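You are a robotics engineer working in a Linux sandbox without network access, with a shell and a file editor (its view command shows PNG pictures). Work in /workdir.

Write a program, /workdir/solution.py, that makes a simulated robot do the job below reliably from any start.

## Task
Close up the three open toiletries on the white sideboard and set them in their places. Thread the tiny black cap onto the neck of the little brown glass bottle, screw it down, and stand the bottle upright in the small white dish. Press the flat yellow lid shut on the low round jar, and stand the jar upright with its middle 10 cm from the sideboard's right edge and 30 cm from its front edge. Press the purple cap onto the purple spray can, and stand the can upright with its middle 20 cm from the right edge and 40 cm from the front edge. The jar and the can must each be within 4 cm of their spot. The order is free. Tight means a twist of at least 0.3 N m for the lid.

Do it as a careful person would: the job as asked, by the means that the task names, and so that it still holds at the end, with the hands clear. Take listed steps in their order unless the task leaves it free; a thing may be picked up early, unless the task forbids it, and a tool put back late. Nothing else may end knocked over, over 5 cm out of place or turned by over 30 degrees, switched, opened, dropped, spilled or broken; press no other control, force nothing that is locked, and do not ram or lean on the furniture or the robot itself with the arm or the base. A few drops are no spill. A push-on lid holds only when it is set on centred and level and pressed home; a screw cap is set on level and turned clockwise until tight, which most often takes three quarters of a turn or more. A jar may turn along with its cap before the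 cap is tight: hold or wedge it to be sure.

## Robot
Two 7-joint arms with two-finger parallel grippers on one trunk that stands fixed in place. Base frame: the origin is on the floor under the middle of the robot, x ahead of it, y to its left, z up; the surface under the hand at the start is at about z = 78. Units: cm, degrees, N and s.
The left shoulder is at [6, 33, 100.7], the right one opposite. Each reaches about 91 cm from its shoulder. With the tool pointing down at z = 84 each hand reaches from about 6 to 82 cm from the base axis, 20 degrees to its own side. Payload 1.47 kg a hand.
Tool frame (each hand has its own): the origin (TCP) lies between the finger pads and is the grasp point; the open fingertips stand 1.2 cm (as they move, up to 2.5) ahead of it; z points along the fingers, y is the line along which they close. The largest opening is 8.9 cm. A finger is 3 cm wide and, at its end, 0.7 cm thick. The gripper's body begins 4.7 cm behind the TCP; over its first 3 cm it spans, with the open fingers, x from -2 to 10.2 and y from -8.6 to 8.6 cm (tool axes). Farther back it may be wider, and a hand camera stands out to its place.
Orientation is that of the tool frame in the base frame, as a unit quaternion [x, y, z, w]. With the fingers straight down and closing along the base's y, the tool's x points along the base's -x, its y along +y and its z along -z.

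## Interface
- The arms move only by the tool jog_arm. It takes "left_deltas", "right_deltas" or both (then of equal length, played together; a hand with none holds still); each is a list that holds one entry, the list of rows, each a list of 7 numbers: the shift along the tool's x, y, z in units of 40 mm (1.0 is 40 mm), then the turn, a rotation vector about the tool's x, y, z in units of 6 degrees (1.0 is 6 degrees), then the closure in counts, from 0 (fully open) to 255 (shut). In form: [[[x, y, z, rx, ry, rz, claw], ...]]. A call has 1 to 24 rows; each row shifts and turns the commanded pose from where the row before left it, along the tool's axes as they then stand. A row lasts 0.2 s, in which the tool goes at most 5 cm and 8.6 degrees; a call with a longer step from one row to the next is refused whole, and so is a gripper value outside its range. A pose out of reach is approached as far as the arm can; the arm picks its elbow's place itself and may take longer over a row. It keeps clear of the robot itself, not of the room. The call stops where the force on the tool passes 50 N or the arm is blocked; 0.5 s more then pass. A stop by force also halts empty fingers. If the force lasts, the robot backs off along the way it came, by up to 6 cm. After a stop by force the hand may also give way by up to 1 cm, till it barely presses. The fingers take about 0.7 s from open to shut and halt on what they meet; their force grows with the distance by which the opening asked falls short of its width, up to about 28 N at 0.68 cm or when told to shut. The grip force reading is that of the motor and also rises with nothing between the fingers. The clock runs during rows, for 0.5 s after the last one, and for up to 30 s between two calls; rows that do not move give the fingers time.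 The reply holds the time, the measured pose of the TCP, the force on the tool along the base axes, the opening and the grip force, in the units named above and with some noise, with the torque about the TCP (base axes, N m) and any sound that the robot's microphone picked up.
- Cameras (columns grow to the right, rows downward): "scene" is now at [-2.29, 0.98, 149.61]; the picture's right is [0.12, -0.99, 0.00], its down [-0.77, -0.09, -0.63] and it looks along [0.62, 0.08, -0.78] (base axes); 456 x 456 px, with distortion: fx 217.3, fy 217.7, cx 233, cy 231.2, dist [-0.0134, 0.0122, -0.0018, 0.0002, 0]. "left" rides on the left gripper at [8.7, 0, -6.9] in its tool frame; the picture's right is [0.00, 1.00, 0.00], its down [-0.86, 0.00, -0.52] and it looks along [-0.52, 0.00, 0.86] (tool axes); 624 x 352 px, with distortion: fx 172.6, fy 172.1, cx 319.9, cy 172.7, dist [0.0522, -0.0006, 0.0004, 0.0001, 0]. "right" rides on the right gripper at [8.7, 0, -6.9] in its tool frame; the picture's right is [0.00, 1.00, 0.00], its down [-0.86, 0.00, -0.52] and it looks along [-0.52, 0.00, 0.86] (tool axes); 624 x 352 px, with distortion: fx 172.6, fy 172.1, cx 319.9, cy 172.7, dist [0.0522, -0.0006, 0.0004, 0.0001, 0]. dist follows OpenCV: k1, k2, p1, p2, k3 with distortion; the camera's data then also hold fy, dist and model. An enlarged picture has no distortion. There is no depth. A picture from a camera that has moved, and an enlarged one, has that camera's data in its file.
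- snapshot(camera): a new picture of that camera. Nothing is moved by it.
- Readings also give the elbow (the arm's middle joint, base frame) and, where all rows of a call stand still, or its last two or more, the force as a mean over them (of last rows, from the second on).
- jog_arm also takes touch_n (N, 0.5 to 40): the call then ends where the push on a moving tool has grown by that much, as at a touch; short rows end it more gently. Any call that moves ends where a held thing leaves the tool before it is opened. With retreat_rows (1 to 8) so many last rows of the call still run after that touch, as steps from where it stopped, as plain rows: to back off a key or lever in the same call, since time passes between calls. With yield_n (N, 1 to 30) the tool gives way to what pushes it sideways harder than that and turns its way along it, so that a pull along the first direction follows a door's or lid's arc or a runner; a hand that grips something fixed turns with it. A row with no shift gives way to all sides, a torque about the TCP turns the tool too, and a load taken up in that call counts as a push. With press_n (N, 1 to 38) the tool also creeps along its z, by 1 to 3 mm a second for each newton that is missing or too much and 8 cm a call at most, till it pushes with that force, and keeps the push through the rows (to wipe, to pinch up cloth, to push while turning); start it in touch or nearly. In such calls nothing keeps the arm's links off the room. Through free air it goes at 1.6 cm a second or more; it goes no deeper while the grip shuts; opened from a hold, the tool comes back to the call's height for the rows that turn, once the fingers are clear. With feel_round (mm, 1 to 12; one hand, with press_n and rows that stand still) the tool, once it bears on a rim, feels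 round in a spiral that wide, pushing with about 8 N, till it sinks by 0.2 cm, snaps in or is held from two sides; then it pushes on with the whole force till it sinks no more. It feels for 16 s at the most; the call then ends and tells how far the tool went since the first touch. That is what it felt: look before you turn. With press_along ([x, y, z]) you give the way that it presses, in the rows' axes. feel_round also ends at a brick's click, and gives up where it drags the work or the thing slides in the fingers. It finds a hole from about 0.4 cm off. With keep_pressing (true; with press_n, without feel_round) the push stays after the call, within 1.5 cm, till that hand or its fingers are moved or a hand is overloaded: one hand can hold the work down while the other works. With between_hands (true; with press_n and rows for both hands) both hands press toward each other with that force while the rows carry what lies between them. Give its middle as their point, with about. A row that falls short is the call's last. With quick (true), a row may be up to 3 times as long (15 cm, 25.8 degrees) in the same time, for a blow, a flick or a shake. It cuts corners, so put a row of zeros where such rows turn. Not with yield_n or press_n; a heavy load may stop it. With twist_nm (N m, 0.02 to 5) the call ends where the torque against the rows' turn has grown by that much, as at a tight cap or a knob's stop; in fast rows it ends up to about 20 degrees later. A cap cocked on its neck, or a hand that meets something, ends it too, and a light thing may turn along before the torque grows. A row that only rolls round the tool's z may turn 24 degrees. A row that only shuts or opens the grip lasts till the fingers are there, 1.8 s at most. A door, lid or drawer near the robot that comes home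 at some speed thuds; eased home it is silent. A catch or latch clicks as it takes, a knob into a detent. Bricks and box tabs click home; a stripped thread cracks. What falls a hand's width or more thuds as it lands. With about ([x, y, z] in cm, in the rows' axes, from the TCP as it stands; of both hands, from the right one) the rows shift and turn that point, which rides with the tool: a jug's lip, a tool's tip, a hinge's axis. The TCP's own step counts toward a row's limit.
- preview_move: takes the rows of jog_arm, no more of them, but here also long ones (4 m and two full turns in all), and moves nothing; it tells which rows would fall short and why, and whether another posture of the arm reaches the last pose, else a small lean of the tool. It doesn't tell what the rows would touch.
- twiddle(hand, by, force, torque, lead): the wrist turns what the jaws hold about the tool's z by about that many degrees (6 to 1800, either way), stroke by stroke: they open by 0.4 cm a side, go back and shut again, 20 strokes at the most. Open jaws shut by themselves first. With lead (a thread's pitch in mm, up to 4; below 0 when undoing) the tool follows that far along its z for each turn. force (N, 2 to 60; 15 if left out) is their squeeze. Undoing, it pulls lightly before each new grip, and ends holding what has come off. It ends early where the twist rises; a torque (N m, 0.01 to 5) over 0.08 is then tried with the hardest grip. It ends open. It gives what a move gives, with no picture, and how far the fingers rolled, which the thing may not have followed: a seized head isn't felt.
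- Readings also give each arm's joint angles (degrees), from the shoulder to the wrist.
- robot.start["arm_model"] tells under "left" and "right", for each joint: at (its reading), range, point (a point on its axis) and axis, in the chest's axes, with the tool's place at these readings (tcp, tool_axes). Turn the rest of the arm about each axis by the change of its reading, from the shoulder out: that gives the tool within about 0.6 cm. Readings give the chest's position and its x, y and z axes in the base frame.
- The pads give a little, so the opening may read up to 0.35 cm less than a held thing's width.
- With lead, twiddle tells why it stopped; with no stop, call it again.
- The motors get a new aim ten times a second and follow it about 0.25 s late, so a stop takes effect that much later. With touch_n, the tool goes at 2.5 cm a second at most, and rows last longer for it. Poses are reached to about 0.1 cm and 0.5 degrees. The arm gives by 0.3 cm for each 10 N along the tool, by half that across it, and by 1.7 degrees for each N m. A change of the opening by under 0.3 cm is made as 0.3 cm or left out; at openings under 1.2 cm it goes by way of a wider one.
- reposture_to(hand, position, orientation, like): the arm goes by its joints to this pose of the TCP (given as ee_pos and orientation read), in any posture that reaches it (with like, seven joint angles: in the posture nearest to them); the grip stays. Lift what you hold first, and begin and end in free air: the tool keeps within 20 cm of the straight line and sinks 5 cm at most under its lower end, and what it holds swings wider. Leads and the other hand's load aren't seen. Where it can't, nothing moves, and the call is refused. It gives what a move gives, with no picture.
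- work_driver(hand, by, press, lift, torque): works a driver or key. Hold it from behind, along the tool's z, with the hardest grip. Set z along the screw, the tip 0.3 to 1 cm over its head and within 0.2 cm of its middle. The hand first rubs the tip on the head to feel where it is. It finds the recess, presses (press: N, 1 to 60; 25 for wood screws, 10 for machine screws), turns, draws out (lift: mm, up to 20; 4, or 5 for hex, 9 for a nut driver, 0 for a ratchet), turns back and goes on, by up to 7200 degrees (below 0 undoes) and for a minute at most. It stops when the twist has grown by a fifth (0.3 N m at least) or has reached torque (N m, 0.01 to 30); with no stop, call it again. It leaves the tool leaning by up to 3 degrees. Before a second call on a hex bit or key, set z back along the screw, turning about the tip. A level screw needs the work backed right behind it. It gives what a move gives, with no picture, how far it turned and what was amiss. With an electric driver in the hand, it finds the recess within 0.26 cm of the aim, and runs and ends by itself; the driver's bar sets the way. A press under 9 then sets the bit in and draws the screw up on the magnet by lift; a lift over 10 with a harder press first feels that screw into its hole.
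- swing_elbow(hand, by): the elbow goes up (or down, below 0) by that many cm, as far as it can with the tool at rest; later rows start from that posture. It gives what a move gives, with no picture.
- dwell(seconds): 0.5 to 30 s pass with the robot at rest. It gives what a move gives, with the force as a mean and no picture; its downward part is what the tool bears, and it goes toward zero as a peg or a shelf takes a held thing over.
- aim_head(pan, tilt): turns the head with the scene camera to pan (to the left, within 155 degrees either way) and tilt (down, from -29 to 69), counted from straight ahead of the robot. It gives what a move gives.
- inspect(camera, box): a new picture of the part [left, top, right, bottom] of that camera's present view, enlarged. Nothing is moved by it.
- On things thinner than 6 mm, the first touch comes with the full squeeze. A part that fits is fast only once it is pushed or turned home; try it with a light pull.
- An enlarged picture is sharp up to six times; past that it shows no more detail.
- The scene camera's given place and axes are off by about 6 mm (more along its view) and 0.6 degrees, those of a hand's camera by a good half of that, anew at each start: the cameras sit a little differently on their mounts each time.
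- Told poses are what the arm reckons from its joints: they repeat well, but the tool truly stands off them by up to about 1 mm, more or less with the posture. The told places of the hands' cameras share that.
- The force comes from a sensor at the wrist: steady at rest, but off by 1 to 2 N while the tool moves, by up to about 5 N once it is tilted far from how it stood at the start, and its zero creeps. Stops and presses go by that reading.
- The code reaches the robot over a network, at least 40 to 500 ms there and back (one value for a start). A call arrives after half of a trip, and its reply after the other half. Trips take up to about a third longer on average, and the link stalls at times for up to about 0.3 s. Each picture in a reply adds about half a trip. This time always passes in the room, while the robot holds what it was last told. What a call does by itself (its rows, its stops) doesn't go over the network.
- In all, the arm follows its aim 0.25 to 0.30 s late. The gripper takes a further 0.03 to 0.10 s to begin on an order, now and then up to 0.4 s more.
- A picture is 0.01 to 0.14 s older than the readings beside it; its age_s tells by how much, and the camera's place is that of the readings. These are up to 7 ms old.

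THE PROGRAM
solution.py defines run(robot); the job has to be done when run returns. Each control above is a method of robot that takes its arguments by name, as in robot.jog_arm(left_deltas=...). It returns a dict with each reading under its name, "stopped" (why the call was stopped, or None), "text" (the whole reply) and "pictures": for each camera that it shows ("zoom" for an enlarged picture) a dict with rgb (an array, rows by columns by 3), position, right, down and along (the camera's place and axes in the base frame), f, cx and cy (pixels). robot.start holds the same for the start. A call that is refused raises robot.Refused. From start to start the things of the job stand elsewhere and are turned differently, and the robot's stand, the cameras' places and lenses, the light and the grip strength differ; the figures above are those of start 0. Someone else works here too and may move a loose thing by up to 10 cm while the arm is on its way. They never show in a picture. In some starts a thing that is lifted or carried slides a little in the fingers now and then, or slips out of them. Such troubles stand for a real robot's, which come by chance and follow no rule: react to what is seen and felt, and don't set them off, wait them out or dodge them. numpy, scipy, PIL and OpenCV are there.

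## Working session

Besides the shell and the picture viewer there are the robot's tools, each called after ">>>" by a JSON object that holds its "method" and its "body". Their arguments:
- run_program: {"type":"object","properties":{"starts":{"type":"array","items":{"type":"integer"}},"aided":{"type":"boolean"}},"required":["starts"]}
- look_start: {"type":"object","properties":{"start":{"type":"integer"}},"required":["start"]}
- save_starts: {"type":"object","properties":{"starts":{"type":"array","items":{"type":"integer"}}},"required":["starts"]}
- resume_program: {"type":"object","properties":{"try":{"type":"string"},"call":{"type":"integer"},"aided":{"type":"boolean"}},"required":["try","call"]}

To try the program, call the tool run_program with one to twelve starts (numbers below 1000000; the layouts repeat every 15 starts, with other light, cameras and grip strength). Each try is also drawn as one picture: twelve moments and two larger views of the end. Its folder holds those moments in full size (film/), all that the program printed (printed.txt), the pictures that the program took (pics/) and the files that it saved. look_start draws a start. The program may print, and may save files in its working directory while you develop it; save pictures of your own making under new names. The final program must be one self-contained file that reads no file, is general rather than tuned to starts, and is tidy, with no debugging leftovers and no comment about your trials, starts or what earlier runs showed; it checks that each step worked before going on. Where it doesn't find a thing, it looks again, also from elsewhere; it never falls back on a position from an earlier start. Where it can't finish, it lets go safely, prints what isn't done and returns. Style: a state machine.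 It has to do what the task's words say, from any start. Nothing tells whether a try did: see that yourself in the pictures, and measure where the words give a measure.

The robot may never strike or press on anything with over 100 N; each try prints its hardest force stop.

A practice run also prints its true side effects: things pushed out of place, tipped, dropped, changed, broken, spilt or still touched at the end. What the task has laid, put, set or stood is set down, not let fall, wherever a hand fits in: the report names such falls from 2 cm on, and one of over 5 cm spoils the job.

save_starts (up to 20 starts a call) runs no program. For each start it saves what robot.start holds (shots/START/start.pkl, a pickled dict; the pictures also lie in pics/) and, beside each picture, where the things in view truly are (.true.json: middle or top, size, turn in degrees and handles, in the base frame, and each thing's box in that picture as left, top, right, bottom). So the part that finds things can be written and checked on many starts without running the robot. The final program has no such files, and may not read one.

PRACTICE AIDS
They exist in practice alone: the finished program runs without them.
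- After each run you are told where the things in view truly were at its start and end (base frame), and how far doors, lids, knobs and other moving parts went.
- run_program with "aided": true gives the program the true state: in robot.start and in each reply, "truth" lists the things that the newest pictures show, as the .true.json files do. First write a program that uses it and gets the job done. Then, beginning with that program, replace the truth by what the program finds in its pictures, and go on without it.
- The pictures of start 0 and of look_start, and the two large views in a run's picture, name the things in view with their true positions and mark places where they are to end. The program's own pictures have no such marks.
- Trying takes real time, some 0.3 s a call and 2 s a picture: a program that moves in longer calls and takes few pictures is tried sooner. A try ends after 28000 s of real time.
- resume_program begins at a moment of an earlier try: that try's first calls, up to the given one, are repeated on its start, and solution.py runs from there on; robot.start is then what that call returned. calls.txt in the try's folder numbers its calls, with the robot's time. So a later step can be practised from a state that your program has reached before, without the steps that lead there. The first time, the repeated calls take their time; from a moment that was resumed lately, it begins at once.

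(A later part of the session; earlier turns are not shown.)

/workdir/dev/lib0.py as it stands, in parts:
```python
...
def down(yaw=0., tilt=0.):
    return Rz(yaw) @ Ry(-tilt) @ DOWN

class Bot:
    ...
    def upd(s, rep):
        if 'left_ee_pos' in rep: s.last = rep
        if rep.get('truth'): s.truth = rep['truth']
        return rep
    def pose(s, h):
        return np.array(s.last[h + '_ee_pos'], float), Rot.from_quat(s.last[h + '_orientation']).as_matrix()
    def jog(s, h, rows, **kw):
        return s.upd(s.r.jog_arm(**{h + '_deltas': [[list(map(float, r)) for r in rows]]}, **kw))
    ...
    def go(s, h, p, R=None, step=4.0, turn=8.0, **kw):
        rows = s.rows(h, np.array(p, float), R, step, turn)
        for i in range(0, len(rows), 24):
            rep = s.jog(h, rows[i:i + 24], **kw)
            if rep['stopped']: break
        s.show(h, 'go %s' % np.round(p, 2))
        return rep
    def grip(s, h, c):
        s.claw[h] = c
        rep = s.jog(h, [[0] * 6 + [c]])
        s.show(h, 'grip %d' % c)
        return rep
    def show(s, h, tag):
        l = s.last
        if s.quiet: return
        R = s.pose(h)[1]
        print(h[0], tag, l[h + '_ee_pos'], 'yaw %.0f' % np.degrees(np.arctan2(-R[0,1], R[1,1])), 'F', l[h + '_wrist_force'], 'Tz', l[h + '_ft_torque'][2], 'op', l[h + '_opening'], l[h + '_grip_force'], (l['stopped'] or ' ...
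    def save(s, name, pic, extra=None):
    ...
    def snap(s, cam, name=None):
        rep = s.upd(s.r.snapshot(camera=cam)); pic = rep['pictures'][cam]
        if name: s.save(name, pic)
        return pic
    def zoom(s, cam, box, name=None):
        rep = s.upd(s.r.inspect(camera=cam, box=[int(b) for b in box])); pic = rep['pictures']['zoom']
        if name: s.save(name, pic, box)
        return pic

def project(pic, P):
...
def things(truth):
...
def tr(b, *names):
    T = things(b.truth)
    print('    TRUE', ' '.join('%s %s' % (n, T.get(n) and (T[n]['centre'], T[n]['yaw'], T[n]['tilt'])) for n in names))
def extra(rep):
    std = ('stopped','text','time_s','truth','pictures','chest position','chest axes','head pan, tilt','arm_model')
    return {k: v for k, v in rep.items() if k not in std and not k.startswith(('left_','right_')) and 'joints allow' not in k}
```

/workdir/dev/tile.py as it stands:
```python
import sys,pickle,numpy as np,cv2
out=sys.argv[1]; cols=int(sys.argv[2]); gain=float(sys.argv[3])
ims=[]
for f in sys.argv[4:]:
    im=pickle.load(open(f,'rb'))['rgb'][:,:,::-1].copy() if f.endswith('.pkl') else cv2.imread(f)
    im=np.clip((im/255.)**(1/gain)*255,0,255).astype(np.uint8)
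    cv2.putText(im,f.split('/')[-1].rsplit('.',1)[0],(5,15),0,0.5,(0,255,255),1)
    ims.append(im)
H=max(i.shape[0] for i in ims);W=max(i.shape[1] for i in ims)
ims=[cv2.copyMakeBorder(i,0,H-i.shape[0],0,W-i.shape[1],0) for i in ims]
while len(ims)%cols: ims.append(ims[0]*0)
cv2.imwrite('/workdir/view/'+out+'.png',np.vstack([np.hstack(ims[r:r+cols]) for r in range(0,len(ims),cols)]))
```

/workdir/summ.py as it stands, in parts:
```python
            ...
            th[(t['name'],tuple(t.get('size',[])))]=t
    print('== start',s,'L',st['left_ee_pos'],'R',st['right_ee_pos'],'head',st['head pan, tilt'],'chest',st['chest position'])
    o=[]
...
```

>>> {"method": "run_program", "body": {"starts": [0], "aided": true}}

```text
start 0: the program ran to its end; ended at 78 s after 44 calls; force stops 0; side effects: none; picture: runs/004_start0/film.png
truly, at the start (base frame, cm): oil dropper bottle middle [59.1, 6.8, 82.0], turned 58.0 degrees; trinket dish middle [89.4, 16.0, 79.2], turned -151.0 degrees; body butter jar middle [59.4, -11.3, 80.5], turned 25.0 degrees; white sideboard top top [68.0, 45.0, 78.0], turned -90.0 degrees; hair spray can middle [46.3, 27.9, 85.7], turned 94.0 degrees; lid middle [46.0, -10.0, 78.5], turned -90.0 degrees; lid middle [47.0, 5.0, 78.9], turned -90.0 degrees; lid middle [46.0, 20.0, 80.1], turned -90.0 degrees
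truly, at the end (base frame, cm): oil dropper bottle middle [59.6, 4.9, 82.0], turned -120.0 degrees; trinket dish middle [89.4, 16.0, 79.2], turned -151.0 degrees; body butter jar middle [59.8, -11.2, 80.5], turned 27.0 degrees; white sideboard top top [68.0, 45.0, 78.0], turned -90.0 degrees; hair spray can middle [46.3, 27.9, 85.7], turned 94.0 degrees; lid middle [59.8, -11.2, 82.8], turned -90.0 degrees; lid middle [46.0, 20.0, 80.1], turned -90.0 degrees; lid middle [78.7, 18.7, 79.2], turned -1.0 degrees; hairbrush middle [72.4, 34.0, 79.6], turned 1.0 degrees; hair clump middle [79.6, 34.2, 81.4]
truly, parts that move: sideboard right door turns from 0 (shut) to 88 (open) degrees: 0 at the start, 0 to 0 on the way, 0 at the end; sideboard top drawer slides from 0 (shut) to 400 (open) mm: 0 at the start, 0 to 0 on the way, 0 at the end
91.0, 0) bottle ([59.1, 6.8, 82.0], 58.0, 0)
r go [59.1  6.8 87. ] [59.2, 6.73, 88.78] yaw -0 F [0.2, -0.1, 0.7] Tz 0.0 op 2.36 27.8 stopped in row 7 (right hand): the force on the tool changed by as much as was asked; the commanded pose now lies on the row's line, as far along as t {'stopped in row 7 (right hand)': "the force on the tool changed by as much as was asked; the commanded pose now lies on the row's line, as far along as the tool got"}
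    TRUE black ([59.2, 6.7, 86.9], -90.0, 0) bottle ([59.1, 6.8, 82.0], 58.0, 0)
r turn [59.2, 6.76, 88.78] yaw -30 F [-0.2, -0.6, 5.5] Tz 0.01 op 2.36 28.3  
    TRUE black ([59.2, 6.8, 86.9], -120.0, 1) bottle ([59.0, 7.0, 82.0], 48.0, 1)
r turn [59.21, 6.82, 88.79] yaw -60 F [-0.5, 0.0, 3.8] Tz 0.0 op 2.36 28.5  
    TRUE black ([59.2, 6.8, 86.9], -150.0, 0) bottle ([59.1, 7.3, 82.0], 29.0, 0)
r turn [59.17, 6.88, 88.75] yaw -90 F [-0.4, -0.4, 4.8] Tz 0.01 op 2.36 27.9  
    TRUE black ([59.2, 6.9, 86.9], 180.0, 0) bottle ([59.4, 7.5, 82.0], 13.0, 0)
r turn [59.15, 6.88, 88.74] yaw -120 F [-0.1, 0.4, 5.0] Tz -0.01 op 2.36 28.0  
    TRUE black ([59.2, 6.9, 86.9], 150.0, 0) bottle ([59.8, 7.5, 82.0], -2.0, 0)
r turn [59.21, 6.93, 88.75] yaw -150 F [-0.6, -0.1, 5.5] Tz 0.0 op 2.36 27.8  
    TRUE black ([59.2, 6.9, 86.9], 120.0, 0) bottle ([60.1, 7.3, 82.0], -17.0, 0)
r turn [59.22, 6.88, 88.76] yaw -180 F [-0.2, 0.6, 4.4] Tz 0.01 op 2.36 27.5  
    TRUE black ([59.2, 6.9, 86.9], 90.0, 0) bottle ([60.3, 7.1, 82.0], -30.0, 1)
r turn [59.2, 6.89, 88.75] yaw 150 F [0.1, 0.4, 5.3] Tz 0.01 op 2.36 27.6  
    TRUE black ([59.2, 6.9, 86.9], 60.0, 0) bottle ([60.5, 6.6, 82.0], -48.0, 1)
r turn [59.29, 6.87, 88.77] yaw 120 F [0.5, 0.1, 4.3] Tz 0.01 op 2.36 27.7  
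    TRUE black ([59.3, 6.9, 86.9], 30.0, 0) bottle ([60.4, 6.1, 82.0], -69.0, 2)
r turn [59.3, 6.81, 88.79] yaw 90 F [0.9, 0.1, 5.4] Tz 0.0 op 2.36 27.9  
    TRUE black ([59.3, 6.8, 86.9], 0.0, 0) bottle ([60.1, 5.5, 82.0], -94.0, 3)
r turn [59.32, 6.86, 88.81] yaw 60 F [0.8, 0.0, 5.1] Tz 0.0 op 2.36 27.8  
    TRUE black ([59.3, 6.9, 86.9], -30.0, 0) bottle ([59.6, 5.2, 82.1], -112.0, 4)
r turn [59.31, 6.8, 88.87] yaw 30 F [0.8, 0.1, 5.3] Tz 0.0 op 2.36 27.7  
    TRUE black ([59.3, 6.8, 87.0], -60.0, 1) bottle ([59.2, 5.0, 82.1], -120.0, 7)
r tw [59.26, 6.81, 88.48] yaw -150 F [0.2, -0.4, 0.3] Tz -0.02 op 0.0 23.1 the grip shut on nothing {'fingers rolled': 0.0, 'strokes': 0}
    TRUE black ([78.7, 18.7, 79.2], -1.0, 90) bottle ([59.6, 4.9, 82.0], -120.0, 0)
```

```bash
cd /workdir && R=$(ls -d runs/* | tail -1); echo $R; head -n -22 $R/printed.txt | cut -c1-260; python3 dev/tile.py a 2 1.4 $R/held_b*.pkl
```

```text
runs/004_start0
    TRUE yellow ([59.6, -11.3, 83.8], -90.0, 0) jar ([59.4, -11.3, 80.5], 25.0, 0)
r go [ 59.6 -11.3  83.5] [59.63, -11.3, 84.9] yaw 0 F [0.1, -0.2, 0.4] Tz 0.0 op 7.21 28.1 stopped in row 5 (right hand): the force on the tool changed by as much as was asked; the commanded pose now lies on the row's line, as far along as t {'stopped in row 5
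    TRUE yellow ([59.6, -11.3, 83.4], -90.0, 0) jar ([59.4, -11.3, 80.5], 25.0, 0)
r press 6 [59.66, -11.31, 84.67] yaw 0 F [0.2, -0.9, 5.1] Tz 0.0 op 7.21 27.8  
    TRUE yellow ([59.6, -11.3, 83.2], -90.0, 5) jar ([59.4, -11.3, 80.5], 25.0, 0)
r press 10 [59.7, -11.31, 84.65] yaw 0 F [-2.2, -1.6, 9.3] Tz 0.02 op 7.21 28.4  
    TRUE yellow ([59.6, -11.3, 83.2], -90.0, 5) jar ([59.4, -11.3, 80.5], 25.0, 0)
r press 14 [59.71, -11.28, 84.34] yaw 0 F [-3.7, -2.2, 14.8] Tz 0.0 op 7.21 28.1  {'heard': 'snap'}
    TRUE yellow ([59.7, -11.3, 82.8], -90.0, 0) jar ([59.7, -11.3, 80.5], 27.0, 0)
r press 18 [59.76, -11.26, 84.34] yaw 0 F [-4.6, -2.7, 17.9] Tz 0.0 op 7.21 28.0  
    TRUE yellow ([59.7, -11.2, 82.8], -90.0, 0) jar ([59.7, -11.2, 80.4], 27.0, 0)
r press 24 [59.9, -11.22, 84.31] yaw 0 F [-6.2, -2.5, 23.6] Tz 0.0 op 7.21 28.1  
    TRUE yellow ([59.9, -11.2, 82.8], -90.0, 0) jar ([59.8, -11.2, 80.4], 27.0, 0)
r grip 0 [59.87, -11.22, 84.32] yaw 0 F [0.2, -0.4, 0.0] Tz 0.0 op 8.87 0.0  
    TRUE yellow ([59.8, -11.2, 82.8], -90.0, 0) jar ([59.8, -11.2, 80.5], 27.0, 0)
    TRUE yellow ([59.8, -11.2, 82.8], -90.0, 0) jar ([59.8, -11.2, 80.5], 27.0, 0)
r grip 255 [47.0, 4.99, 80.79] yaw 0 F [0.2, -0.4, 0.2] Tz 0.0 op 2.36 28.2  
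    TRUE black ([47.0, 5.0, 78.9], -90.0, 0)
r go [47.  5. 91.] [47.01, 4.9, 91.04] yaw -0 F [0.0, -0.2, 0.1] Tz -0.01 op 2.36 27.8  
r go [59.1  6.8 91. ] [59.12, 6.86, 90.92] yaw -0 F [0.2, -0.2, 0.0] Tz -0.01 op 2.36 27.7  
r go [59.1  6.8 89.5] [59.01, 6.84, 89.51] yaw 0 F [-0.1, -0.5, -0.7] Tz 0.0 op 2.36 28.0  
r go [59.1  6.8 89.5] [59.17, 6.72, 89.54] yaw -0 F [0.1, -0.2, 0.0] Tz 0.01 op 2.36 27.6  
    TRUE black ([59.2, 6.7, 87.7], -91.0, 0) bottle ([59.1, 6.8, 82.0], 58.0, 0)
r go [59.1  6.8 87. ] [59.2, 6.73, 88.78] yaw -0 F [0.2, -0.1, 0.7] Tz 0.0 op 2.36 27.8 stopped in row 7 (right hand): the force on the tool changed by as much as was asked; the commanded pose now lies on the row's line, as far along as t {'stopped in row 7 (r
    TRUE black ([59.2, 6.7, 86.9], -90.0, 0) bottle ([59.1, 6.8, 82.0], 58.0, 0)
r turn [59.2, 6.76, 88.78] yaw -30 F [-0.2, -0.6, 5.5] Tz 0.01 op 2.36 28.3  
    TRUE black ([59.2, 6.8, 86.9], -120.0, 1) bottle ([59.0, 7.0, 82.0], 48.0, 1)
```

```bash
cd /workdir/dev && cat > kin.py <<'E'
def axis_turn(a, t):
    K = np.array([[0, -a[2], a[1]], [a[2], 0, -a[0]], [-a[1], a[0], 0]])
    return np.eye(3) + math.sin(t) * K + (1 - math.cos(t)) * K @ K

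class Kin:
    def __init__(s, start, h):
        m = start['arm_model'][h]
        s.at = np.array(m['at']); s.lim = np.array(m['range'])
        s.origin = np.array(start['chest position'])
        s.pt = np.array(m['point']) + s.origin
        s.ax = np.array(m['axis']); s.ax /= np.linalg.norm(s.ax, axis=1)[:, None]
        s.tcp = np.array(m['tcp']) + s.origin
        s.R = Rot.from_matrix(np.array(m['tool_axes']).T).as_matrix()
    def fk(s, q):
        R = np.eye(3); t = np.zeros(3); P = []; A = []
        for p, a, d in zip(s.pt, s.ax, np.radians(q - s.at)):
            P.append(R @ p + t); A.append(R @ a)
            M = axis_turn(a, d)
            t = t + R @ (p - M @ p); R = R @ M
        return R @ s.tcp + t, R @ s.R, np.array(P), np.array(A)
    def ik(s, p, R, q, it=60, pull=None):
        q = np.array(q, float)
        for i in range(it):
            p0, R0, P, A = s.fk(q)
            e = np.r_[(p - p0) / 30, Rot.from_matrix(R @ R0.T).as_rotvec()]
            if np.abs(e).max() < 1e-3: return q, True
            J = np.vstack([np.cross(A, p0 - P).T / 30, A.T])
            dq = J.T @ np.linalg.solve(J @ J.T + 1e-3 * np.eye(6), e)
            dq *= min(1, 0.3 / np.abs(dq).max())
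            q = np.clip(q + np.degrees(dq), s.lim[:, 0], s.lim[:, 1])
        return q, False
E
cat > t_kin.py <<'E'
exec(open('lib0.py').read()); exec(open('kin.py').read())
np.set_printoptions(precision=1, suppress=True, linewidth=200)
st=pickle.load(open('../shots/0/start.pkl','rb'))
K={h:Kin(st,h) for h in ('left','right')}
print(K['right'].fk(np.array([37.1, 29.0, -17.5, 100.1, 10.6, 52.4, -164.8]))[:2])
for h in K:
    p,R,P,A=K[h].fk(np.zeros(7)); print(h,p,R,'\n',P,'\n',A)
def path(h,q,a,b,n=30):
    for t in np.linspace(0,1,n):
        x=np.array(a)*(1-t)+np.array(b)*t
        q,ok=K[h].ik(x[:3],down(x[3],x[4]),q)
        if not ok: print('fail at',x,q); break
    return q
for h,goals in [('left',[[40,20,105,180,0],[45,5,81.5,120,-80]]),('left',[[40,20,105,180,0],[45,5,81.5,90,-80]]),('left',[[40,20,105,180,0],[35,5,81.5,110,-80]]),('left',[[40,20,105,180,0],[89.4,16,84,170,-50]]),('right',[[40,-10,105,-180,0],[45,5,88,-90,0]]),('right',[[40,-10,105,-180,0],[79.8,-15,92,-170,-30]])]:
    q=K[h].at; cur=list(K[h].tcp)+[0,0]
    for g in goals:
        q=path(h,q,cur,g); cur=g
    print(h,g,q,K[h].fk(q)[2][[3,5]].tolist())
E
python3 t_kin.py
```

```text
(array([ 59.5, -11.3,  84.4]), array([[-1.,  0.,  0.],
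       [ 0.,  1.,  0.],
       [-0.,  0., -1.]]))
left [ -4.1  33.  188.9] [[-1. -0. -0.]
 [ 0. -1. -0.]
 [-0. -0.  1.]] 
 [[  6.   33.  100.7]
 [  6.   33.  100.7]
 [  6.   33.  130. ]
 [ 11.3  33.  130. ]
 [  3.5  33.  164.2]
 [  3.5  33.  164.2]
 [ -4.1  33.  174. ]] 
 [[ 0.  0. -1.]
 [-0.  1.  0.]
 [-0.  0. -1.]
 [-0.  1.  0.]
 [ 0.  0. -1.]
 [-0.  1.  0.]
 [ 0.  0. -1.]]
right [ -4.1 -33.  188.9] [[-1. -0.  0.]
 [ 0. -1. -0.]
 [ 0. -0.  1.]] 
 [[  6.  -33.  100.7]
 [  6.  -33.  100.7]
 [  6.  -33.  130. ]
 [ 11.3 -33.  130. ]
 [  3.5 -33.  164.2]
 [  3.5 -33.  164.2]
 [ -4.1 -33.  173.9]] 
 [[ 0.  0.  1.]
 [-0.  1.  0.]
 [ 0. -0.  1.]
 [-0.  1. -0.]
 [ 0.  0.  1.]
 [ 0.  1.  0.]
 [ 0. -0.  1.]]
left [45, 5, 81.5, 120, -80] [ 16.   54.4  -1.3 139.9 -44.1 -90.9  -9.3] [[31.885286559421004, 25.719060428443647, 113.49150203865587], [31.144264971382185, 26.576932716147155, 78.39788663436828]]
left [45, 5, 81.5, 90, -80] [ 107.5 -102.3 -114.6  137.4  -36.8   20.8  -82.7] [[19.047008052358883, 58.42347639519225, 92.30501374768546], [37.46586391138132, 29.479043545760657, 84.83424030249924]]
left [35, 5, 81.5, 110, -80] [ 13.6  55.8   1.6 151.9 -54.1 -95.  -23.3] [[32.401482230178004, 26.479193853618163, 112.83061412332658], [23.455733023062074, 27.959970560475142, 78.90970948521566]]
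left [89.4, 16, 84, 170, -50] [15.  66.5 -5.  59.1  8.5  4.6 -3. ] [[34.10357249831972, 25.965330510293875, 107.5870226648224], [65.90024715355484, 19.748832512217163, 94.05286094312576]]
right [45, 5, 88, -90, 0] [ 37.1  19.4   8.  106.9  -3.2  53.9 -43.5] [[17.25049914208543, -23.5901179966334, 126.60879766700984], [39.75545625530862, -0.5181962081271507, 112.67530814295179]]
right [79.8, -15, 92, -170, -30] [16.1 41.3 -2.8 77.5 -0.7 31.3  5. ] [[28.440311317806774, -26.789507880186534, 119.25832008766699], [61.26652582301729, -18.951531081906904, 109.56633572080295]]
```

```bash
cd /workdir/dev && cat > t_kin2.py <<'E'
exec(open('lib0.py').read()); exec(open('kin.py').read())
np.set_printoptions(precision=0, suppress=True, linewidth=200)
st=pickle.load(open('../shots/0/start.pkl','rb'))
K={h:Kin(st,h) for h in ('left','right')}
rng=np.random.default_rng(0)
for g in [[45,0,81.5,90,-80],[50,5,81.5,90,-80],[36,0,81.5,90,-80],[45,10,81.5,70,-80]]:
    res=[]
    for i in range(150):
        k=K['left']; q0=rng.uniform(k.lim[:,0],k.lim[:,1])*0.8
        q,ok=k.ik(np.array(g[:3]),down(g[3],g[4]),q0)
        if ok:
            P=k.fk(q)[2]
            if P[5,2]>86 and P[3,2]>105: res.append((P[5,2],q,P[3],P[5]))
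    print(g,len(res))
    for r in sorted(res,key=lambda r:-r[0])[::max(1,len(res)//7)]: print('   ',r[1],r[2],r[3])
E
python3 t_kin2.py
```

```text
[45, 0, 81.5, 90, -80] 20
    [ -21.   39.   38.  130.   90.   55. -164.] [ 27.  38. 121.] [43. 23. 93.]
    [ -15.   36.   32.  130.   93.   60. -163.] [ 27.  36. 122.] [43. 23. 93.]
    [-170.  -32. -175.  130.  100.   73. -162.] [ 25.  29. 123.] [43. 23. 93.]
    [ 140.  -55. -121.  130.   78.   37. -161.] [ 28.  46. 115.] [43. 23. 93.]
    [  30.   32.  -16.  131.  105.   83. -160.] [ 24.  24. 123.] [42. 23. 93.]
    [  45.   36.  -31.  131.  110.   91. -158.] [ 23.  20. 122.] [42. 23. 93.]
    [  51.   38.  -37.  131.  112.   94. -157.] [ 22.  18. 121.] [42. 23. 93.]
    [  59.   43.  -46.  132.  117.  100. -155.] [ 21.  15. 120.] [42. 23. 93.]
    [-108.  -55.  121.  133.  127.  113. -148.] [ 18.  10. 115.] [41. 23. 92.]
    [ 128.  -76. -109.  134.   51.   17. -147.] [ 28.  53. 106.] [41. 23. 92.]
[50, 5, 81.5, 90, -80] 15
    [   2.   36.    5.  122.   91.   75. -158.] [ 27.  32. 121.] [47. 28. 93.]
    [  43.   44.  -40.  123.  107.  100. -154.] [ 25.  20. 119.] [47. 28. 93.]
    [ -40.   52.   51.  124.   68.   46. -153.] [ 28.  46. 116.] [47. 28. 92.]
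    [  56.   54.  -53.  124.  117.  112. -150.] [ 24.  14. 116.] [46. 28. 92.]
    [ 135.  -57. -123.  124.   62.   40. -150.] [ 28.  48. 114.] [46. 28. 92.]
    [ 135.  -58. -122.  124.   61.   40. -149.] [ 28.  49. 114.] [46. 28. 92.]
    [ 128.  -67. -116.  126.   48.   31. -142.] [ 27.  52. 110.] [45. 28. 92.]
    [ -54.   70.   66.  127.   43.   29. -138.] [ 27.  53. 108.] [45. 28. 91.]
[36, 0, 81.5, 90, -80] 15
    [ -33.   37.   51.  145.   97.   51. -175.] [ 25.  41. 122.] [35. 23. 93.]
    [   3.   25.   16.  146.  105.   71. -171.] [ 23.  31. 125.] [35. 23. 93.]
    [  14.   24.    6.  146.  106.   75. -170.] [ 22.  29. 125.] [35. 23. 93.]
    [  40.   25.  -20.  147.  111.   84. -168.] [ 20.  24. 125.] [34. 23. 93.]
    [-128.  -27.  148.  147.  113.   89. -166.] [ 19.  21. 125.] [34. 23. 93.]
    [-103.  -41.  125.  148.  123.  105. -159.] [ 15.  13. 121.] [33. 23. 93.]
    [  97.   68.  -67.  152.  147.  127. -139.] [  7.   5. 110.] [31. 23. 91.]
    [  98.   71.  -67.  152.  151.  128. -137.] [  7.   4. 108.] [31. 23. 91.]
[45, 10, 81.5, 70, -80] 19
    [-131.  -61.  122.  115.   96.  128. -161.] [ 27.  15. 113.] [51. 33. 93.]
    [  12.   40.  -13.  116.   73.   96. -158.] [ 28.  29. 120.] [50. 33. 93.]
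    [   5.   39.   -5.  116.   70.   92. -157.] [ 28.  32. 120.] [50. 33. 93.]
    [ -14.   40.   16.  117.   62.   81. -153.] [ 28.  37. 120.] [50. 33. 92.]
    [ -21.   41.   24.  117.   58.   77. -151.] [ 28.  39. 120.] [49. 33. 92.]
    [ -29.   44.   32.  118.   53.   73. -149.] [ 28.  42. 119.] [49. 33. 92.]
    [ 134.  -55. -130.  120.   38.   62. -139.] [ 27.  49. 115.] [48. 34. 91.]
    [ -56.   67.   61.  121.   22.   54. -127.] [ 25.  54. 110.] [47. 34. 90.]
    [ 123.  -69. -118.  121.   19.   54. -125.] [ 25.  54. 109.] [47. 34. 90.]
    [ -58.   70.   62.  121.   17.   53. -124.] [ 25.  55. 108.] [47. 34. 90.]
```

```bash
cd /workdir/dev && cat > e4.py <<'E'
def run(robot):
    b = Bot(robot)
    def J(h): print('   J', b.last[h+'_joint angles'], b.last[h+'_elbow'])
    b.go('right', [45,-18,92], down(0))
    b.go('left', [45,12,105], down(90,-90)); J('left')
    b.go('left', [45,12,105], down(90,-110)); J('left')
    b.grip('right', 180)
    b.zoom('left',[200,40,440,260],'xz')
    b.go('right', [45,-18,92], down(-90))
    b.zoom('left',[200,40,440,260],'yz')
    b.grip('right', 0)
    b.zoom('left',[200,40,440,260],'yz_open')
    b.go('right', [45,-18,92], down(-270+90))
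    b.go('right', [45,-18,92], down(-270))
    b.zoom('left',[200,40,440,260],'yz_open2')
    b.go('right', [45,-18,92], down(-180))
    b.go('right', [45,-18,110], down(-90))
    b.go('left', [45,12,105], down(90,-80)); J('left')
    b.grip('left',150)
    b.go('left', [42,-5,105], down(90,-80)); J('left')
    b.snap('scene','sc')
E
cat lib0.py e4.py > ../solution.py
```

```text
(no output)
```

>>> {"method": "run_program", "body": {"starts": [0]}}

```text
start 0: the program ran to its end; ended at 31 s after 18 calls; force stops 0; side effects: none; picture: runs/005_start0/film.png
truly, at the start (base frame, cm): oil dropper bottle middle [59.1, 6.8, 82.0], turned 58.0 degrees; trinket dish middle [89.4, 16.0, 79.2], turned -151.0 degrees; body butter jar middle [59.4, -11.3, 80.5], turned 25.0 degrees; white sideboard top top [68.0, 45.0, 78.0], turned -90.0 degrees; hair spray can middle [46.3, 27.9, 85.7], turned 94.0 degrees; lid middle [46.0, -10.0, 78.5], turned -90.0 degrees; lid middle [47.0, 5.0, 78.9], turned -90.0 degrees; lid middle [46.0, 20.0, 80.1], turned -90.0 degrees
truly, at the end (base frame, cm): oil dropper bottle middle [59.1, 6.8, 82.0], turned 58.0 degrees; trinket dish middle [89.4, 16.0, 79.2], turned -151.0 degrees; body butter jar middle [59.4, -11.3, 80.5], turned 25.0 degrees; white sideboard top top [68.0, 45.0, 78.0], turned -90.0 degrees; hair spray can middle [46.3, 27.9, 85.7], turned 94.0 degrees; lid middle [46.0, -10.0, 78.5], turned -90.0 degrees; lid middle [47.0, 5.0, 78.9], turned -90.0 degrees; lid middle [46.0, 20.0, 80.1], turned -90.0 degrees
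r go [ 45 -18  92] [44.97, -17.98, 91.99] yaw 0 F [0.3, -0.2, 0.2] Tz 0.0 op 8.87 0.1  
l go [ 45  12 105] [45.01, 11.98, 104.94] yaw 90 F [0.3, 0.4, 0.4] Tz -0.06 op 8.87 0.0  
   J [88.6, -47.6, -82.3, 140.3, 58.1, 52.3, -125.1] [10.71, 54.31, 120.99]
l go [ 45  12 105] [44.99, 12.02, 105.04] yaw 90 F [0.3, 0.5, 0.2] Tz -0.05 op 8.87 0.1  
   J [97.5, -62.7, -94.8, 139.7, 62.0, 56.7, -137.9] [14.61, 58.3, 113.78]
r grip 180 [44.96, -18.0, 91.99] yaw -0 F [0.2, -0.2, -0.2] Tz 0.0 op 2.57 0.1  
r go [ 45 -18  92] [44.98, -18.03, 91.99] yaw -90 F [0.0, 0.1, 0.2] Tz 0.0 op 2.57 0.1  
r grip 0 [45.01, -18.02, 92.0] yaw -90 F [0.3, 0.0, 0.4] Tz -0.01 op 8.84 0.0  
r go [ 45 -18  92] [45.02, -17.95, 92.01] yaw -180 F [0.4, -0.1, 0.1] Tz 0.01 op 8.84 0.0  
r go [ 45 -18  92] [45.02, -17.98, 92.02] yaw 90 F [-0.1, 0.0, -0.1] Tz -0.01 op 8.84 0.1  
r go [ 45 -18  92] [45.0, -17.94, 92.0] yaw -179 F [0.0, -0.4, -0.1] Tz -0.01 op 8.84 0.0  
r go [ 45 -18 110] [45.09, -18.0, 110.0] yaw -90 F [0.1, -0.1, 0.0] Tz -0.01 op 8.84 0.0  
l go [ 45  12 105] [44.96, 12.05, 104.96] yaw 90 F [0.3, 0.5, 0.4] Tz -0.05 op 8.87 0.0  
   J [83.2, -41.3, -74.9, 139.6, 53.9, 51.4, -117.6] [8.9, 51.8, 123.59]
l grip 150 [44.95, 12.03, 104.99] yaw 90 F [0.3, 0.4, 0.3] Tz -0.05 op 3.67 0.1  
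l go [ 42  -5 105] [42.08, -5.01, 105.03] yaw 90 F [0.9, 0.6, 0.1] Tz -0.11 op 3.67 0.1  
   J [114.0, -37.0, -75.2, 135.8, 80.4, 29.9, -130.0] [17.41, 46.1, 124.9]
```

```bash
cd /workdir && R=$(ls -d runs/* | tail -1); echo $R; cat > dev/grid.py <<'E'
exec(open('/workdir/dev/lib0.py').read())
import sys
R=sys.argv[1]
outs=[]
for n,ax in [('xz',0),('yz',1),('yz_open',1)]:
    pic=pickle.load(open(f'{R}/{n}.pkl','rb')); rd=pic['read']
    p=np.array(rd['right_ee_pos']); M=Rot.from_quat(rd['right_orientation']).as_matrix()
    S=24; u=np.arange(-12,12,1/S); w=np.arange(-30,4,1/S)
    U,W=np.meshgrid(u,w)
    P=p+U.reshape(-1,1)*M[:,ax]+W.reshape(-1,1)*M[:,2]
    uv=project(pic,P).astype(np.float32).reshape(*U.shape,2)
    im=cv2.remap(pic['rgb'],uv[...,0],uv[...,1],cv2.INTER_CUBIC)[:,:,::-1]
    im=((im/255.)**0.6*255).astype(np.uint8).copy()
    for a in range(-12,12,2): cv2.line(im,((a+12)*S,0),((a+12)*S,im.shape[0]),(0,255,0) if a==0 else (90,160,90),1); cv2.putText(im,str(a),((a+12)*S,12),0,0.4,(0,255,255))
    for a in range(-30,4,2): cv2.line(im,(0,(a+30)*S),(im.shape[1],(a+30)*S),(0,255,0) if a==0 else (90,160,90),1); cv2.putText(im,str(a),(0,(a+30)*S),0,0.4,(0,255,255))
    outs.append(im)
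cv2.imwrite('/workdir/view/a.png',np.hstack(outs))
E
python3 dev/grid.py $R
```

```text
runs/005_start0
```

View /workdir/view/a.png

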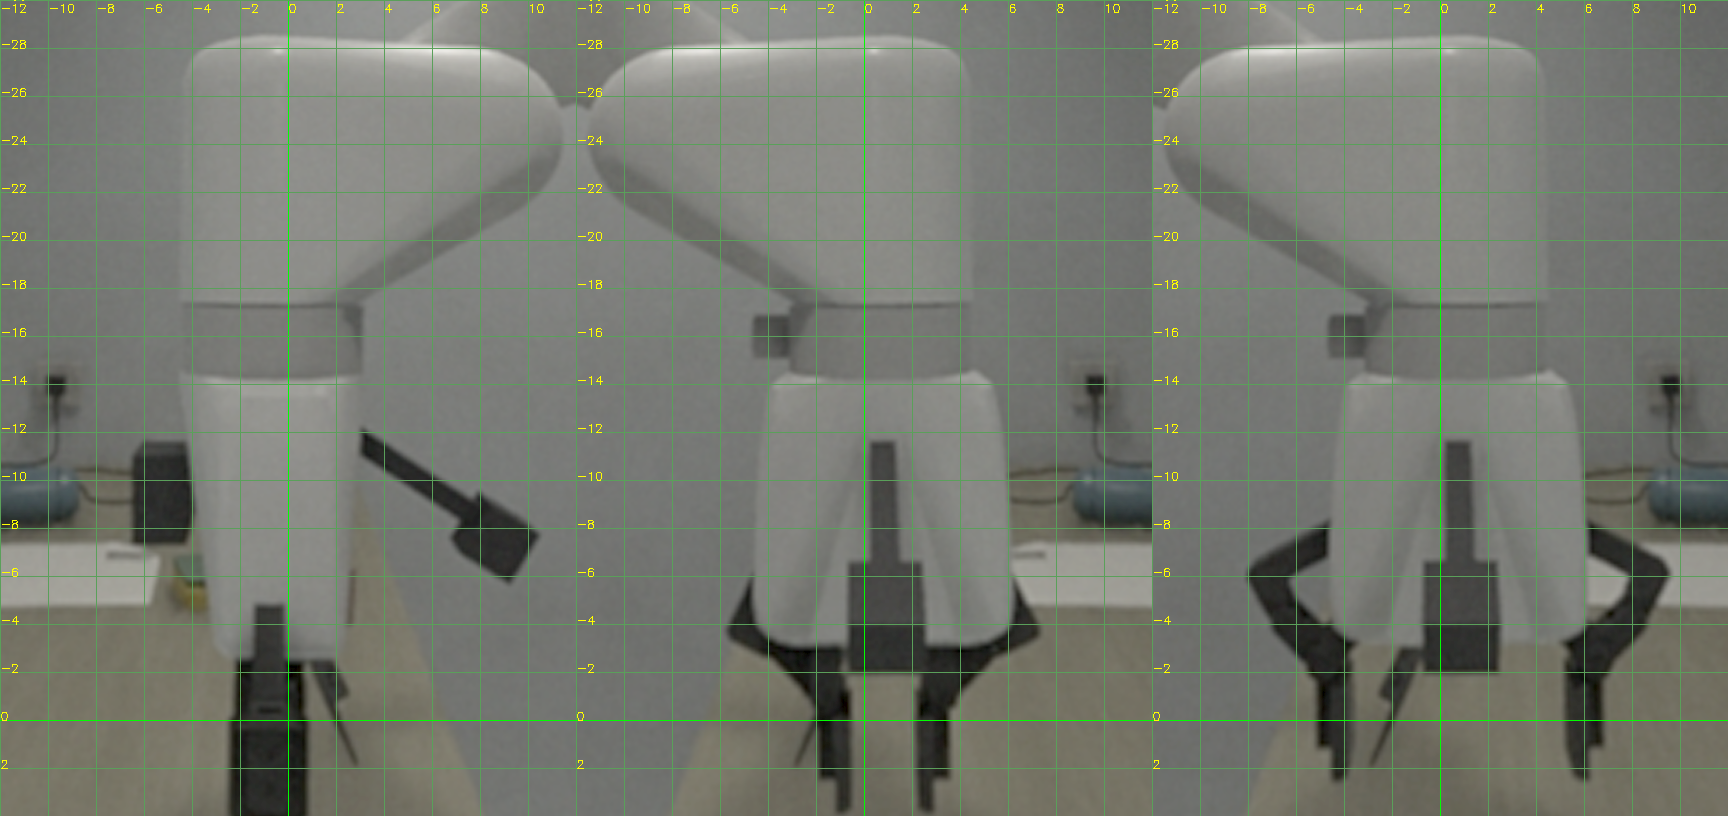

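```bash
cd /workdir/dev && python3 - <<'E'
s=open('lib0.py').read()
s=s.replace("(l['stopped'] or '')[:150]","(l['stopped'] or '')[-90:-60] if 'as was asked' in (l['stopped'] or '') else (l['stopped'] or '')")
s=s.replace("and 'joints allow' not in k}","and 'joints allow' not in k and not k.startswith('stopped')}")
open('lib0.py','w').write(s)
E
cat > e5.py <<'E'
def run(robot):
    b = Bot(robot)
    def J(h): print('   J', b.last[h+'_joint angles'], b.last[h+'_elbow'])
    def nudge(h, d, still=1, **kw):
        R = b.pose(h)[1]
        return b.jog(h, [list(R.T @ np.array(d) / 4) + [0,0,0,b.claw[h]]] + [[0]*6+[b.claw[h]]]*still, **kw)
    def settle(h, p):
        for i in range(5):
            e = np.array(p) - b.pose(h)[0]
            print('    err', np.round(e,2))
            if np.abs(e).max() < 0.025: break
            nudge(h, e)
    T = things(robot.start['truth'])
    c = T['black']['centre']; j = T['bottle']['centre']
    b.quiet = True
    b.go('left', [45,30,112], down())
    b.go('right', [c[0],c[1],100], down(-120))
    b.go('right', [c[0],c[1],92], down(-270)); J('right')
    b.grip('right', 120)
    b.go('right', [c[0],c[1],81.1], down(-270), step=2)
    for i in range(3):
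        print(b.pose('right')[0]); nudge('right',[0,0,0])
    settle('right', [c[0],c[1],81.1])
    b.grip('right', 255); tr(b,'black')
    b.go('right', [c[0],c[1],84], down(-270), step=2)
    b.go('right', [c[0],c[1]-5,92], down(-270), step=2)
    b.quiet = False
    b.grip('left', 90)
    b.go('left', [j[0],j[1]+10,105], down(90,-80)); J('left')
    b.go('left', [j[0],j[1]+7,82], down(90,-80)); J('left')
    b.go('left', [j[0],j[1]+1.2,81.2], down(90,-80), step=1); J('left')
    settle('left', [j[0],j[1]+1.2,81.2])
    b.grip('left', 255); b.snap('left'); tr(b,'bottle')
    j = things(b.truth)['bottle']['centre']
    b.go('right', [j[0],j[1],90], down(-240), step=2); J('right')
    settle('right', [j[0],j[1],89.6])
    b.snap('scene'); tr(b,'black','bottle')
    b.zoom('left',[240,100,400,260],'l0'); b.zoom('right',[240,160,400,320],'r0'); b.zoom('scene',[180,140,320,280],'s0')
    b.go('right', [j[0],j[1],87], down(-240), step=0.15, touch_n=3); tr(b,'black','bottle')
    b.zoom('left',[240,100,400,260],'l1')
E
cat lib0.py e5.py > ../solution.py
```

```text
(no output)
```

>>> {"method": "run_program", "body": {"starts": [7], "aided": true}}

```text
start 7: the program ran to its end; ended at 50 s after 35 calls; force stops 0; side effects: essential oil is still touched; essential oil/cap is still touched; picture: runs/006_start7/film.png
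truly, at the start (base frame, cm): oil dropper bottle middle [56.7, 3.5, 82.0], turned -157.0 degrees; trinket dish middle [86.7, -2.1, 79.2], turned 2.0 degrees; body butter jar middle [57.0, -14.0, 80.5], turned -150.0 degrees; white sideboard top top [68.0, 40.0, 78.0], turned -90.0 degrees; hair spray can middle [69.3, 12.7, 85.7], turned -3.0 degrees; lid middle [46.0, 15.0, 80.1], turned -90.0 degrees; lid middle [46.0, -15.0, 78.5], turned -90.0 degrees; lid middle [47.0, 0.0, 78.9], turned -90.0 degrees
truly, at the end (base frame, cm): oil dropper bottle middle [56.6, 3.2, 82.0], turned -158.0 degrees; trinket dish middle [86.7, -2.1, 79.2], turned 2.0 degrees; body butter jar middle [57.0, -14.0, 80.5], turned -150.0 degrees; white sideboard top top [68.0, 40.0, 78.0], turned -90.0 degrees; hair spray can middle [69.3, 12.7, 85.7], turned -3.0 degrees; lid middle [56.7, 3.4, 86.9], turned -60.0 degrees; lid middle [46.0, 15.0, 80.1], turned -90.0 degrees; lid middle [46.0, -15.0, 78.5], turned -90.0 degrees; hairbrush middle [72.4, 29.0, 79.6], turned 1.0 degrees; hair clump middle [79.6, 29.2, 81.4]; sideboard top drawer middle [54.2, 40.2, 64.0], slid to 0.0 (shut 0.0, open 40.0); sideboard right door middle [35.2, -6.6, 45.9], turned to 0.0 degrees (shut 0.0, open 88.0); hairbrush middle [71.3, 43.6, 79.6], turned 9.0 degrees
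truly, parts that move: sideboard right door turns from 0 (shut) to 88 (open) degrees: 0 at the start, 0 to 0 on the way, 0 at the end; sideboard top drawer slides from 0 (shut) to 400 (open) mm: 0 at the start, 0 to 0 on the way, 0 at the end
   J [65.2, 14.9, -28.8, 108.1, 8.2, 59.1, 122.6] [13.31, -23.19, 127.79]
[ 4.703e+01 -5.000e-02  8.110e+01]
[ 4.702e+01 -4.000e-02  8.113e+01]
[ 4.702e+01 -4.000e-02  8.112e+01]
    err [-0.02  0.04 -0.02]
    err [-0.02  0.04 -0.02]
    err [ 0.1   0.01 -0.04]
    err [-0.03 -0.05  0.06]
    err [ 0.    0.07 -0.02]
    TRUE black ([47.0, 0.0, 78.9], -90.0, 0)
l grip 90 [45.0, 29.97, 112.0] yaw -0 F [0.0, -0.1, -0.1] Tz 0.0 op 5.81 0.0  
l go [ 56.7  13.5 105. ] [56.72, 13.58, 104.97] yaw 90 F [-0.8, -0.6, -1.3] Tz 0.11 op 5.81 0.1  
   J [32.5, 19.7, -43.4, 111.0, 87.3, 99.3, -127.4] [19.29, 28.79, 127.01]
l go [56.7 10.5 82. ] [56.86, 10.54, 82.05] yaw 90 F [-0.9, -0.6, -1.0] Tz 0.13 op 5.81 0.1  
   J [27.4, 48.2, -33.6, 108.7, 100.0, 100.9, -149.9] [29.28, 24.2, 116.99]
l go [56.7  4.7 81.2] [56.9, 5.04, 81.65] yaw 90 F [1.2, 5.7, 9.7] Tz -0.17 op 5.81 0.1  
   J [32.2, 46.8, -30.7, 108.6, 103.2, 93.4, -147.8] [28.09, 22.29, 117.51]
    err [-0.2  -0.34 -0.45]
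    err [-0.18 -0.25 -0.28]
    err [-0.19 -0.22 -0.19]
    err [-0.09 -0.02 -0.12]
    err [-0.07 -0.01 -0.09]
l grip 255 [56.74, 4.62, 81.25] yaw 90 F [3.2, 12.1, 22.7] Tz -0.42 op 3.17 26.9  
    TRUE bottle ([56.7, 3.4, 82.0], -158.0, 1)
r go [56.7  3.4 90. ] [56.7, 3.41, 90.01] yaw 120 F [0.4, -0.2, -0.1] Tz 0.0 op 2.31 28.0  
   J [52.4, 35.4, -23.0, 81.6, 14.5, 65.8, 87.3] [20.4, -17.68, 121.81]
    err [ 0.   -0.01 -0.41]
    err [0.   0.   0.01]
    TRUE black ([56.7, 3.3, 87.3], -60.0, 0) bottle ([56.7, 3.3, 82.0], -158.0, 1)
r go [56.7  3.4 87. ] [56.72, 3.45, 89.11] yaw 120 F [0.4, -0.2, 0.1] Tz 0.01 op 2.31 27.6  as was asked; the commanded p 
    TRUE black ([56.7, 3.4, 86.9], -60.0, 0) bottle ([56.5, 3.1, 82.0], -158.0, 1)
```

```bash
cd /workdir && R=$(ls -d runs/* | tail -1); echo $R; head -n 14 $R/printed.txt | cut -c1-260; tail -3 $R/calls.txt; python3 dev/tile.py a 2 1.4 $R/{l0,r0,l1,s0}.pkl
```

```text
runs/006_start7
   J [65.2, 14.9, -28.8, 108.1, 8.2, 59.1, 122.6] [13.31, -23.19, 127.79]
[ 4.703e+01 -5.000e-02  8.110e+01]
[ 4.702e+01 -4.000e-02  8.113e+01]
[ 4.702e+01 -4.000e-02  8.112e+01]
    err [-0.02  0.04 -0.02]
    err [-0.02  0.04 -0.02]
    err [ 0.1   0.01 -0.04]
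    err [-0.03 -0.05  0.06]
    err [ 0.    0.07 -0.02]
    TRUE black ([47.0, 0.0, 78.9], -90.0, 0)
l grip 90 [45.0, 29.97, 112.0] yaw -0 F [0.0, -0.1, -0.1] Tz 0.0 op 5.81 0.0  
l go [ 56.7  13.5 105. ] [56.72, 13.58, 104.97] yaw 90 F [-0.8, -0.6, -1.3] Tz 0.11 op 5.81 0.1  
   J [32.5, 19.7, -43.4, 111.0, 87.3, 99.3, -127.4] [19.29, 28.79, 127.01]
l go [56.7 10.5 82. ] [56.86, 10.54, 82.05] yaw 90 F [-0.9, -0.6, -1.0] Tz 0.13 op 5.81 0.1  
33 47.8 s inspect
34 49.8 s jog_arm
35 49.9 s inspect
```

View /workdir/view/a.png

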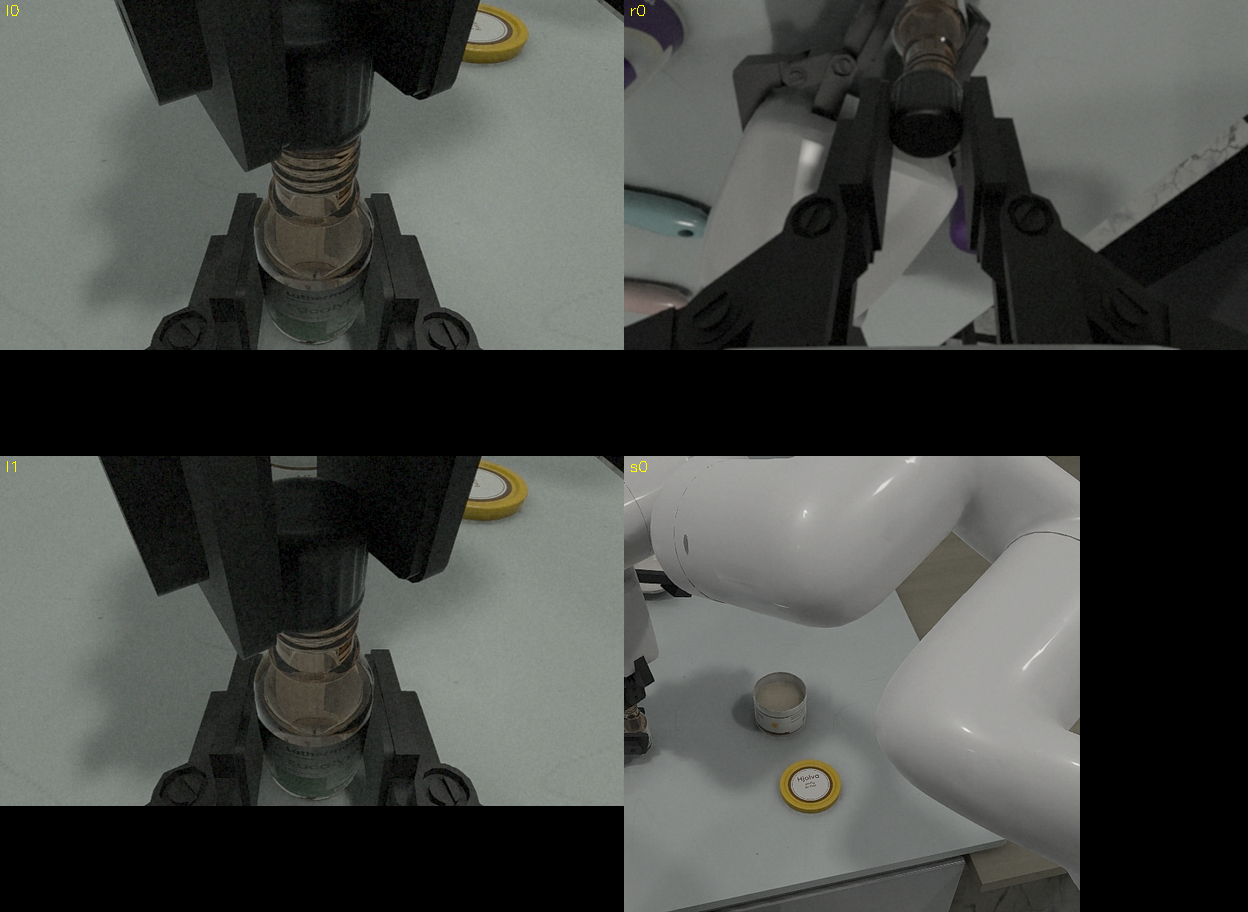

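```bash
cd /workdir/dev && cat > e6.py <<'E'
def run(robot):
    b = Bot(robot); b.claw={'left':255,'right':255}
    rep = b.upd(robot.dwell(seconds=1))
    for k in ('left_ee_pos','left_orientation','left_wrist_force','left_ft_torque','left_joint angles'): print(k, rep[k])
    b.go('right', [56.7,3.4,92], None)
    b.go('right', [50,-20,100], down(-200))
    b.go('right', [50,-30,100], down(-120))
    b.snap('scene','s')
    b.zoom('scene',[100,160,240,300],'s0')
E
cat lib0.py e6.py > ../solution.py
```

```text
(no output)
```

>>> {"method": "resume_program", "body": {"try": "006_start7", "call": 35, "aided": true}}

```text
start 7: the program ran to its end; ended at 60 s after 6 calls; force stops 0; side effects: essential oil is still touched; essential oil/cap is still touched; picture: runs/007_start7/film.png
truly, at the start (base frame, cm): oil dropper bottle middle [56.7, 3.5, 82.0], turned -157.0 degrees; trinket dish middle [86.7, -2.1, 79.2], turned 2.0 degrees; body butter jar middle [57.0, -14.0, 80.5], turned -150.0 degrees; white sideboard top top [68.0, 40.0, 78.0], turned -90.0 degrees; hair spray can middle [69.3, 12.7, 85.7], turned -3.0 degrees; lid middle [46.0, 15.0, 80.1], turned -90.0 degrees; lid middle [46.0, -15.0, 78.5], turned -90.0 degrees; lid middle [47.0, 0.0, 78.9], turned -90.0 degrees
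truly, at the end (base frame, cm): oil dropper bottle middle [56.7, 3.3, 82.0], turned -158.0 degrees; trinket dish middle [86.7, -2.1, 79.2], turned 2.0 degrees; body butter jar middle [57.0, -14.0, 80.5], turned -150.0 degrees; hair spray can middle [69.3, 12.7, 85.7], turned -3.0 degrees; lid middle [50.1, -29.9, 97.9], turned 60.0 degrees; lid middle [46.0, 15.0, 80.1], turned -90.0 degrees; lid middle [46.0, -15.0, 78.5], turned -90.0 degrees; hairbrush middle [72.4, 29.0, 79.6], turned 1.0 degrees; hair clump middle [79.6, 29.2, 81.4]; sideboard top drawer middle [54.2, 40.2, 64.0], slid to 0.0 (shut 0.0, open 40.0); sideboard right door middle [35.2, -6.6, 45.9], turned to 0.0 degrees (shut 0.0, open 88.0); hairbrush middle [71.3, 43.6, 79.6], turned 9.0 degrees; tail comb middle [39.5, -62.0, 75.9], turned -82.0 degrees
truly, parts that move: sideboard right door turns from 0 (shut) to 88 (open) degrees: 0 at the start, 0 to 0 on the way, 0 at the end; sideboard top drawer slides from 0 (shut) to 400 (open) mm: 0 at the start, 0 to 0 on the way, 0 at the end
left_ee_pos [56.67, 4.55, 81.25]
left_orientation [-0.556, 0.565, -0.434, -0.428]
left_wrist_force [-0.8, -0.1, -0.5]
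left_ft_torque [-0.13, -0.07, 0.14]
left_joint angles [34.8, 46.2, -32.3, 109.3, 103.1, 91.2, -147.8]
r go [56.7  3.4 92. ] [56.74, 3.39, 91.82] yaw 120 F [0.1, -0.3, 0.1] Tz 0.0 op 2.31 27.3  
r go [ 50 -20 100] [49.98, -20.02, 100.1] yaw 160 F [0.5, -0.1, 0.0] Tz 0.0 op 2.31 28.0  
r go [ 50 -30 100] [50.0, -29.95, 100.05] yaw -120 F [0.1, 0.2, 0.0] Tz 0.01 op 2.31 27.4
```

```bash
cd /workdir && R=$(ls -d runs/* | tail -1); python3 dev/tile.py a 2 1.4 $R/{s,s0}.pkl
```

```text
(no output)
```

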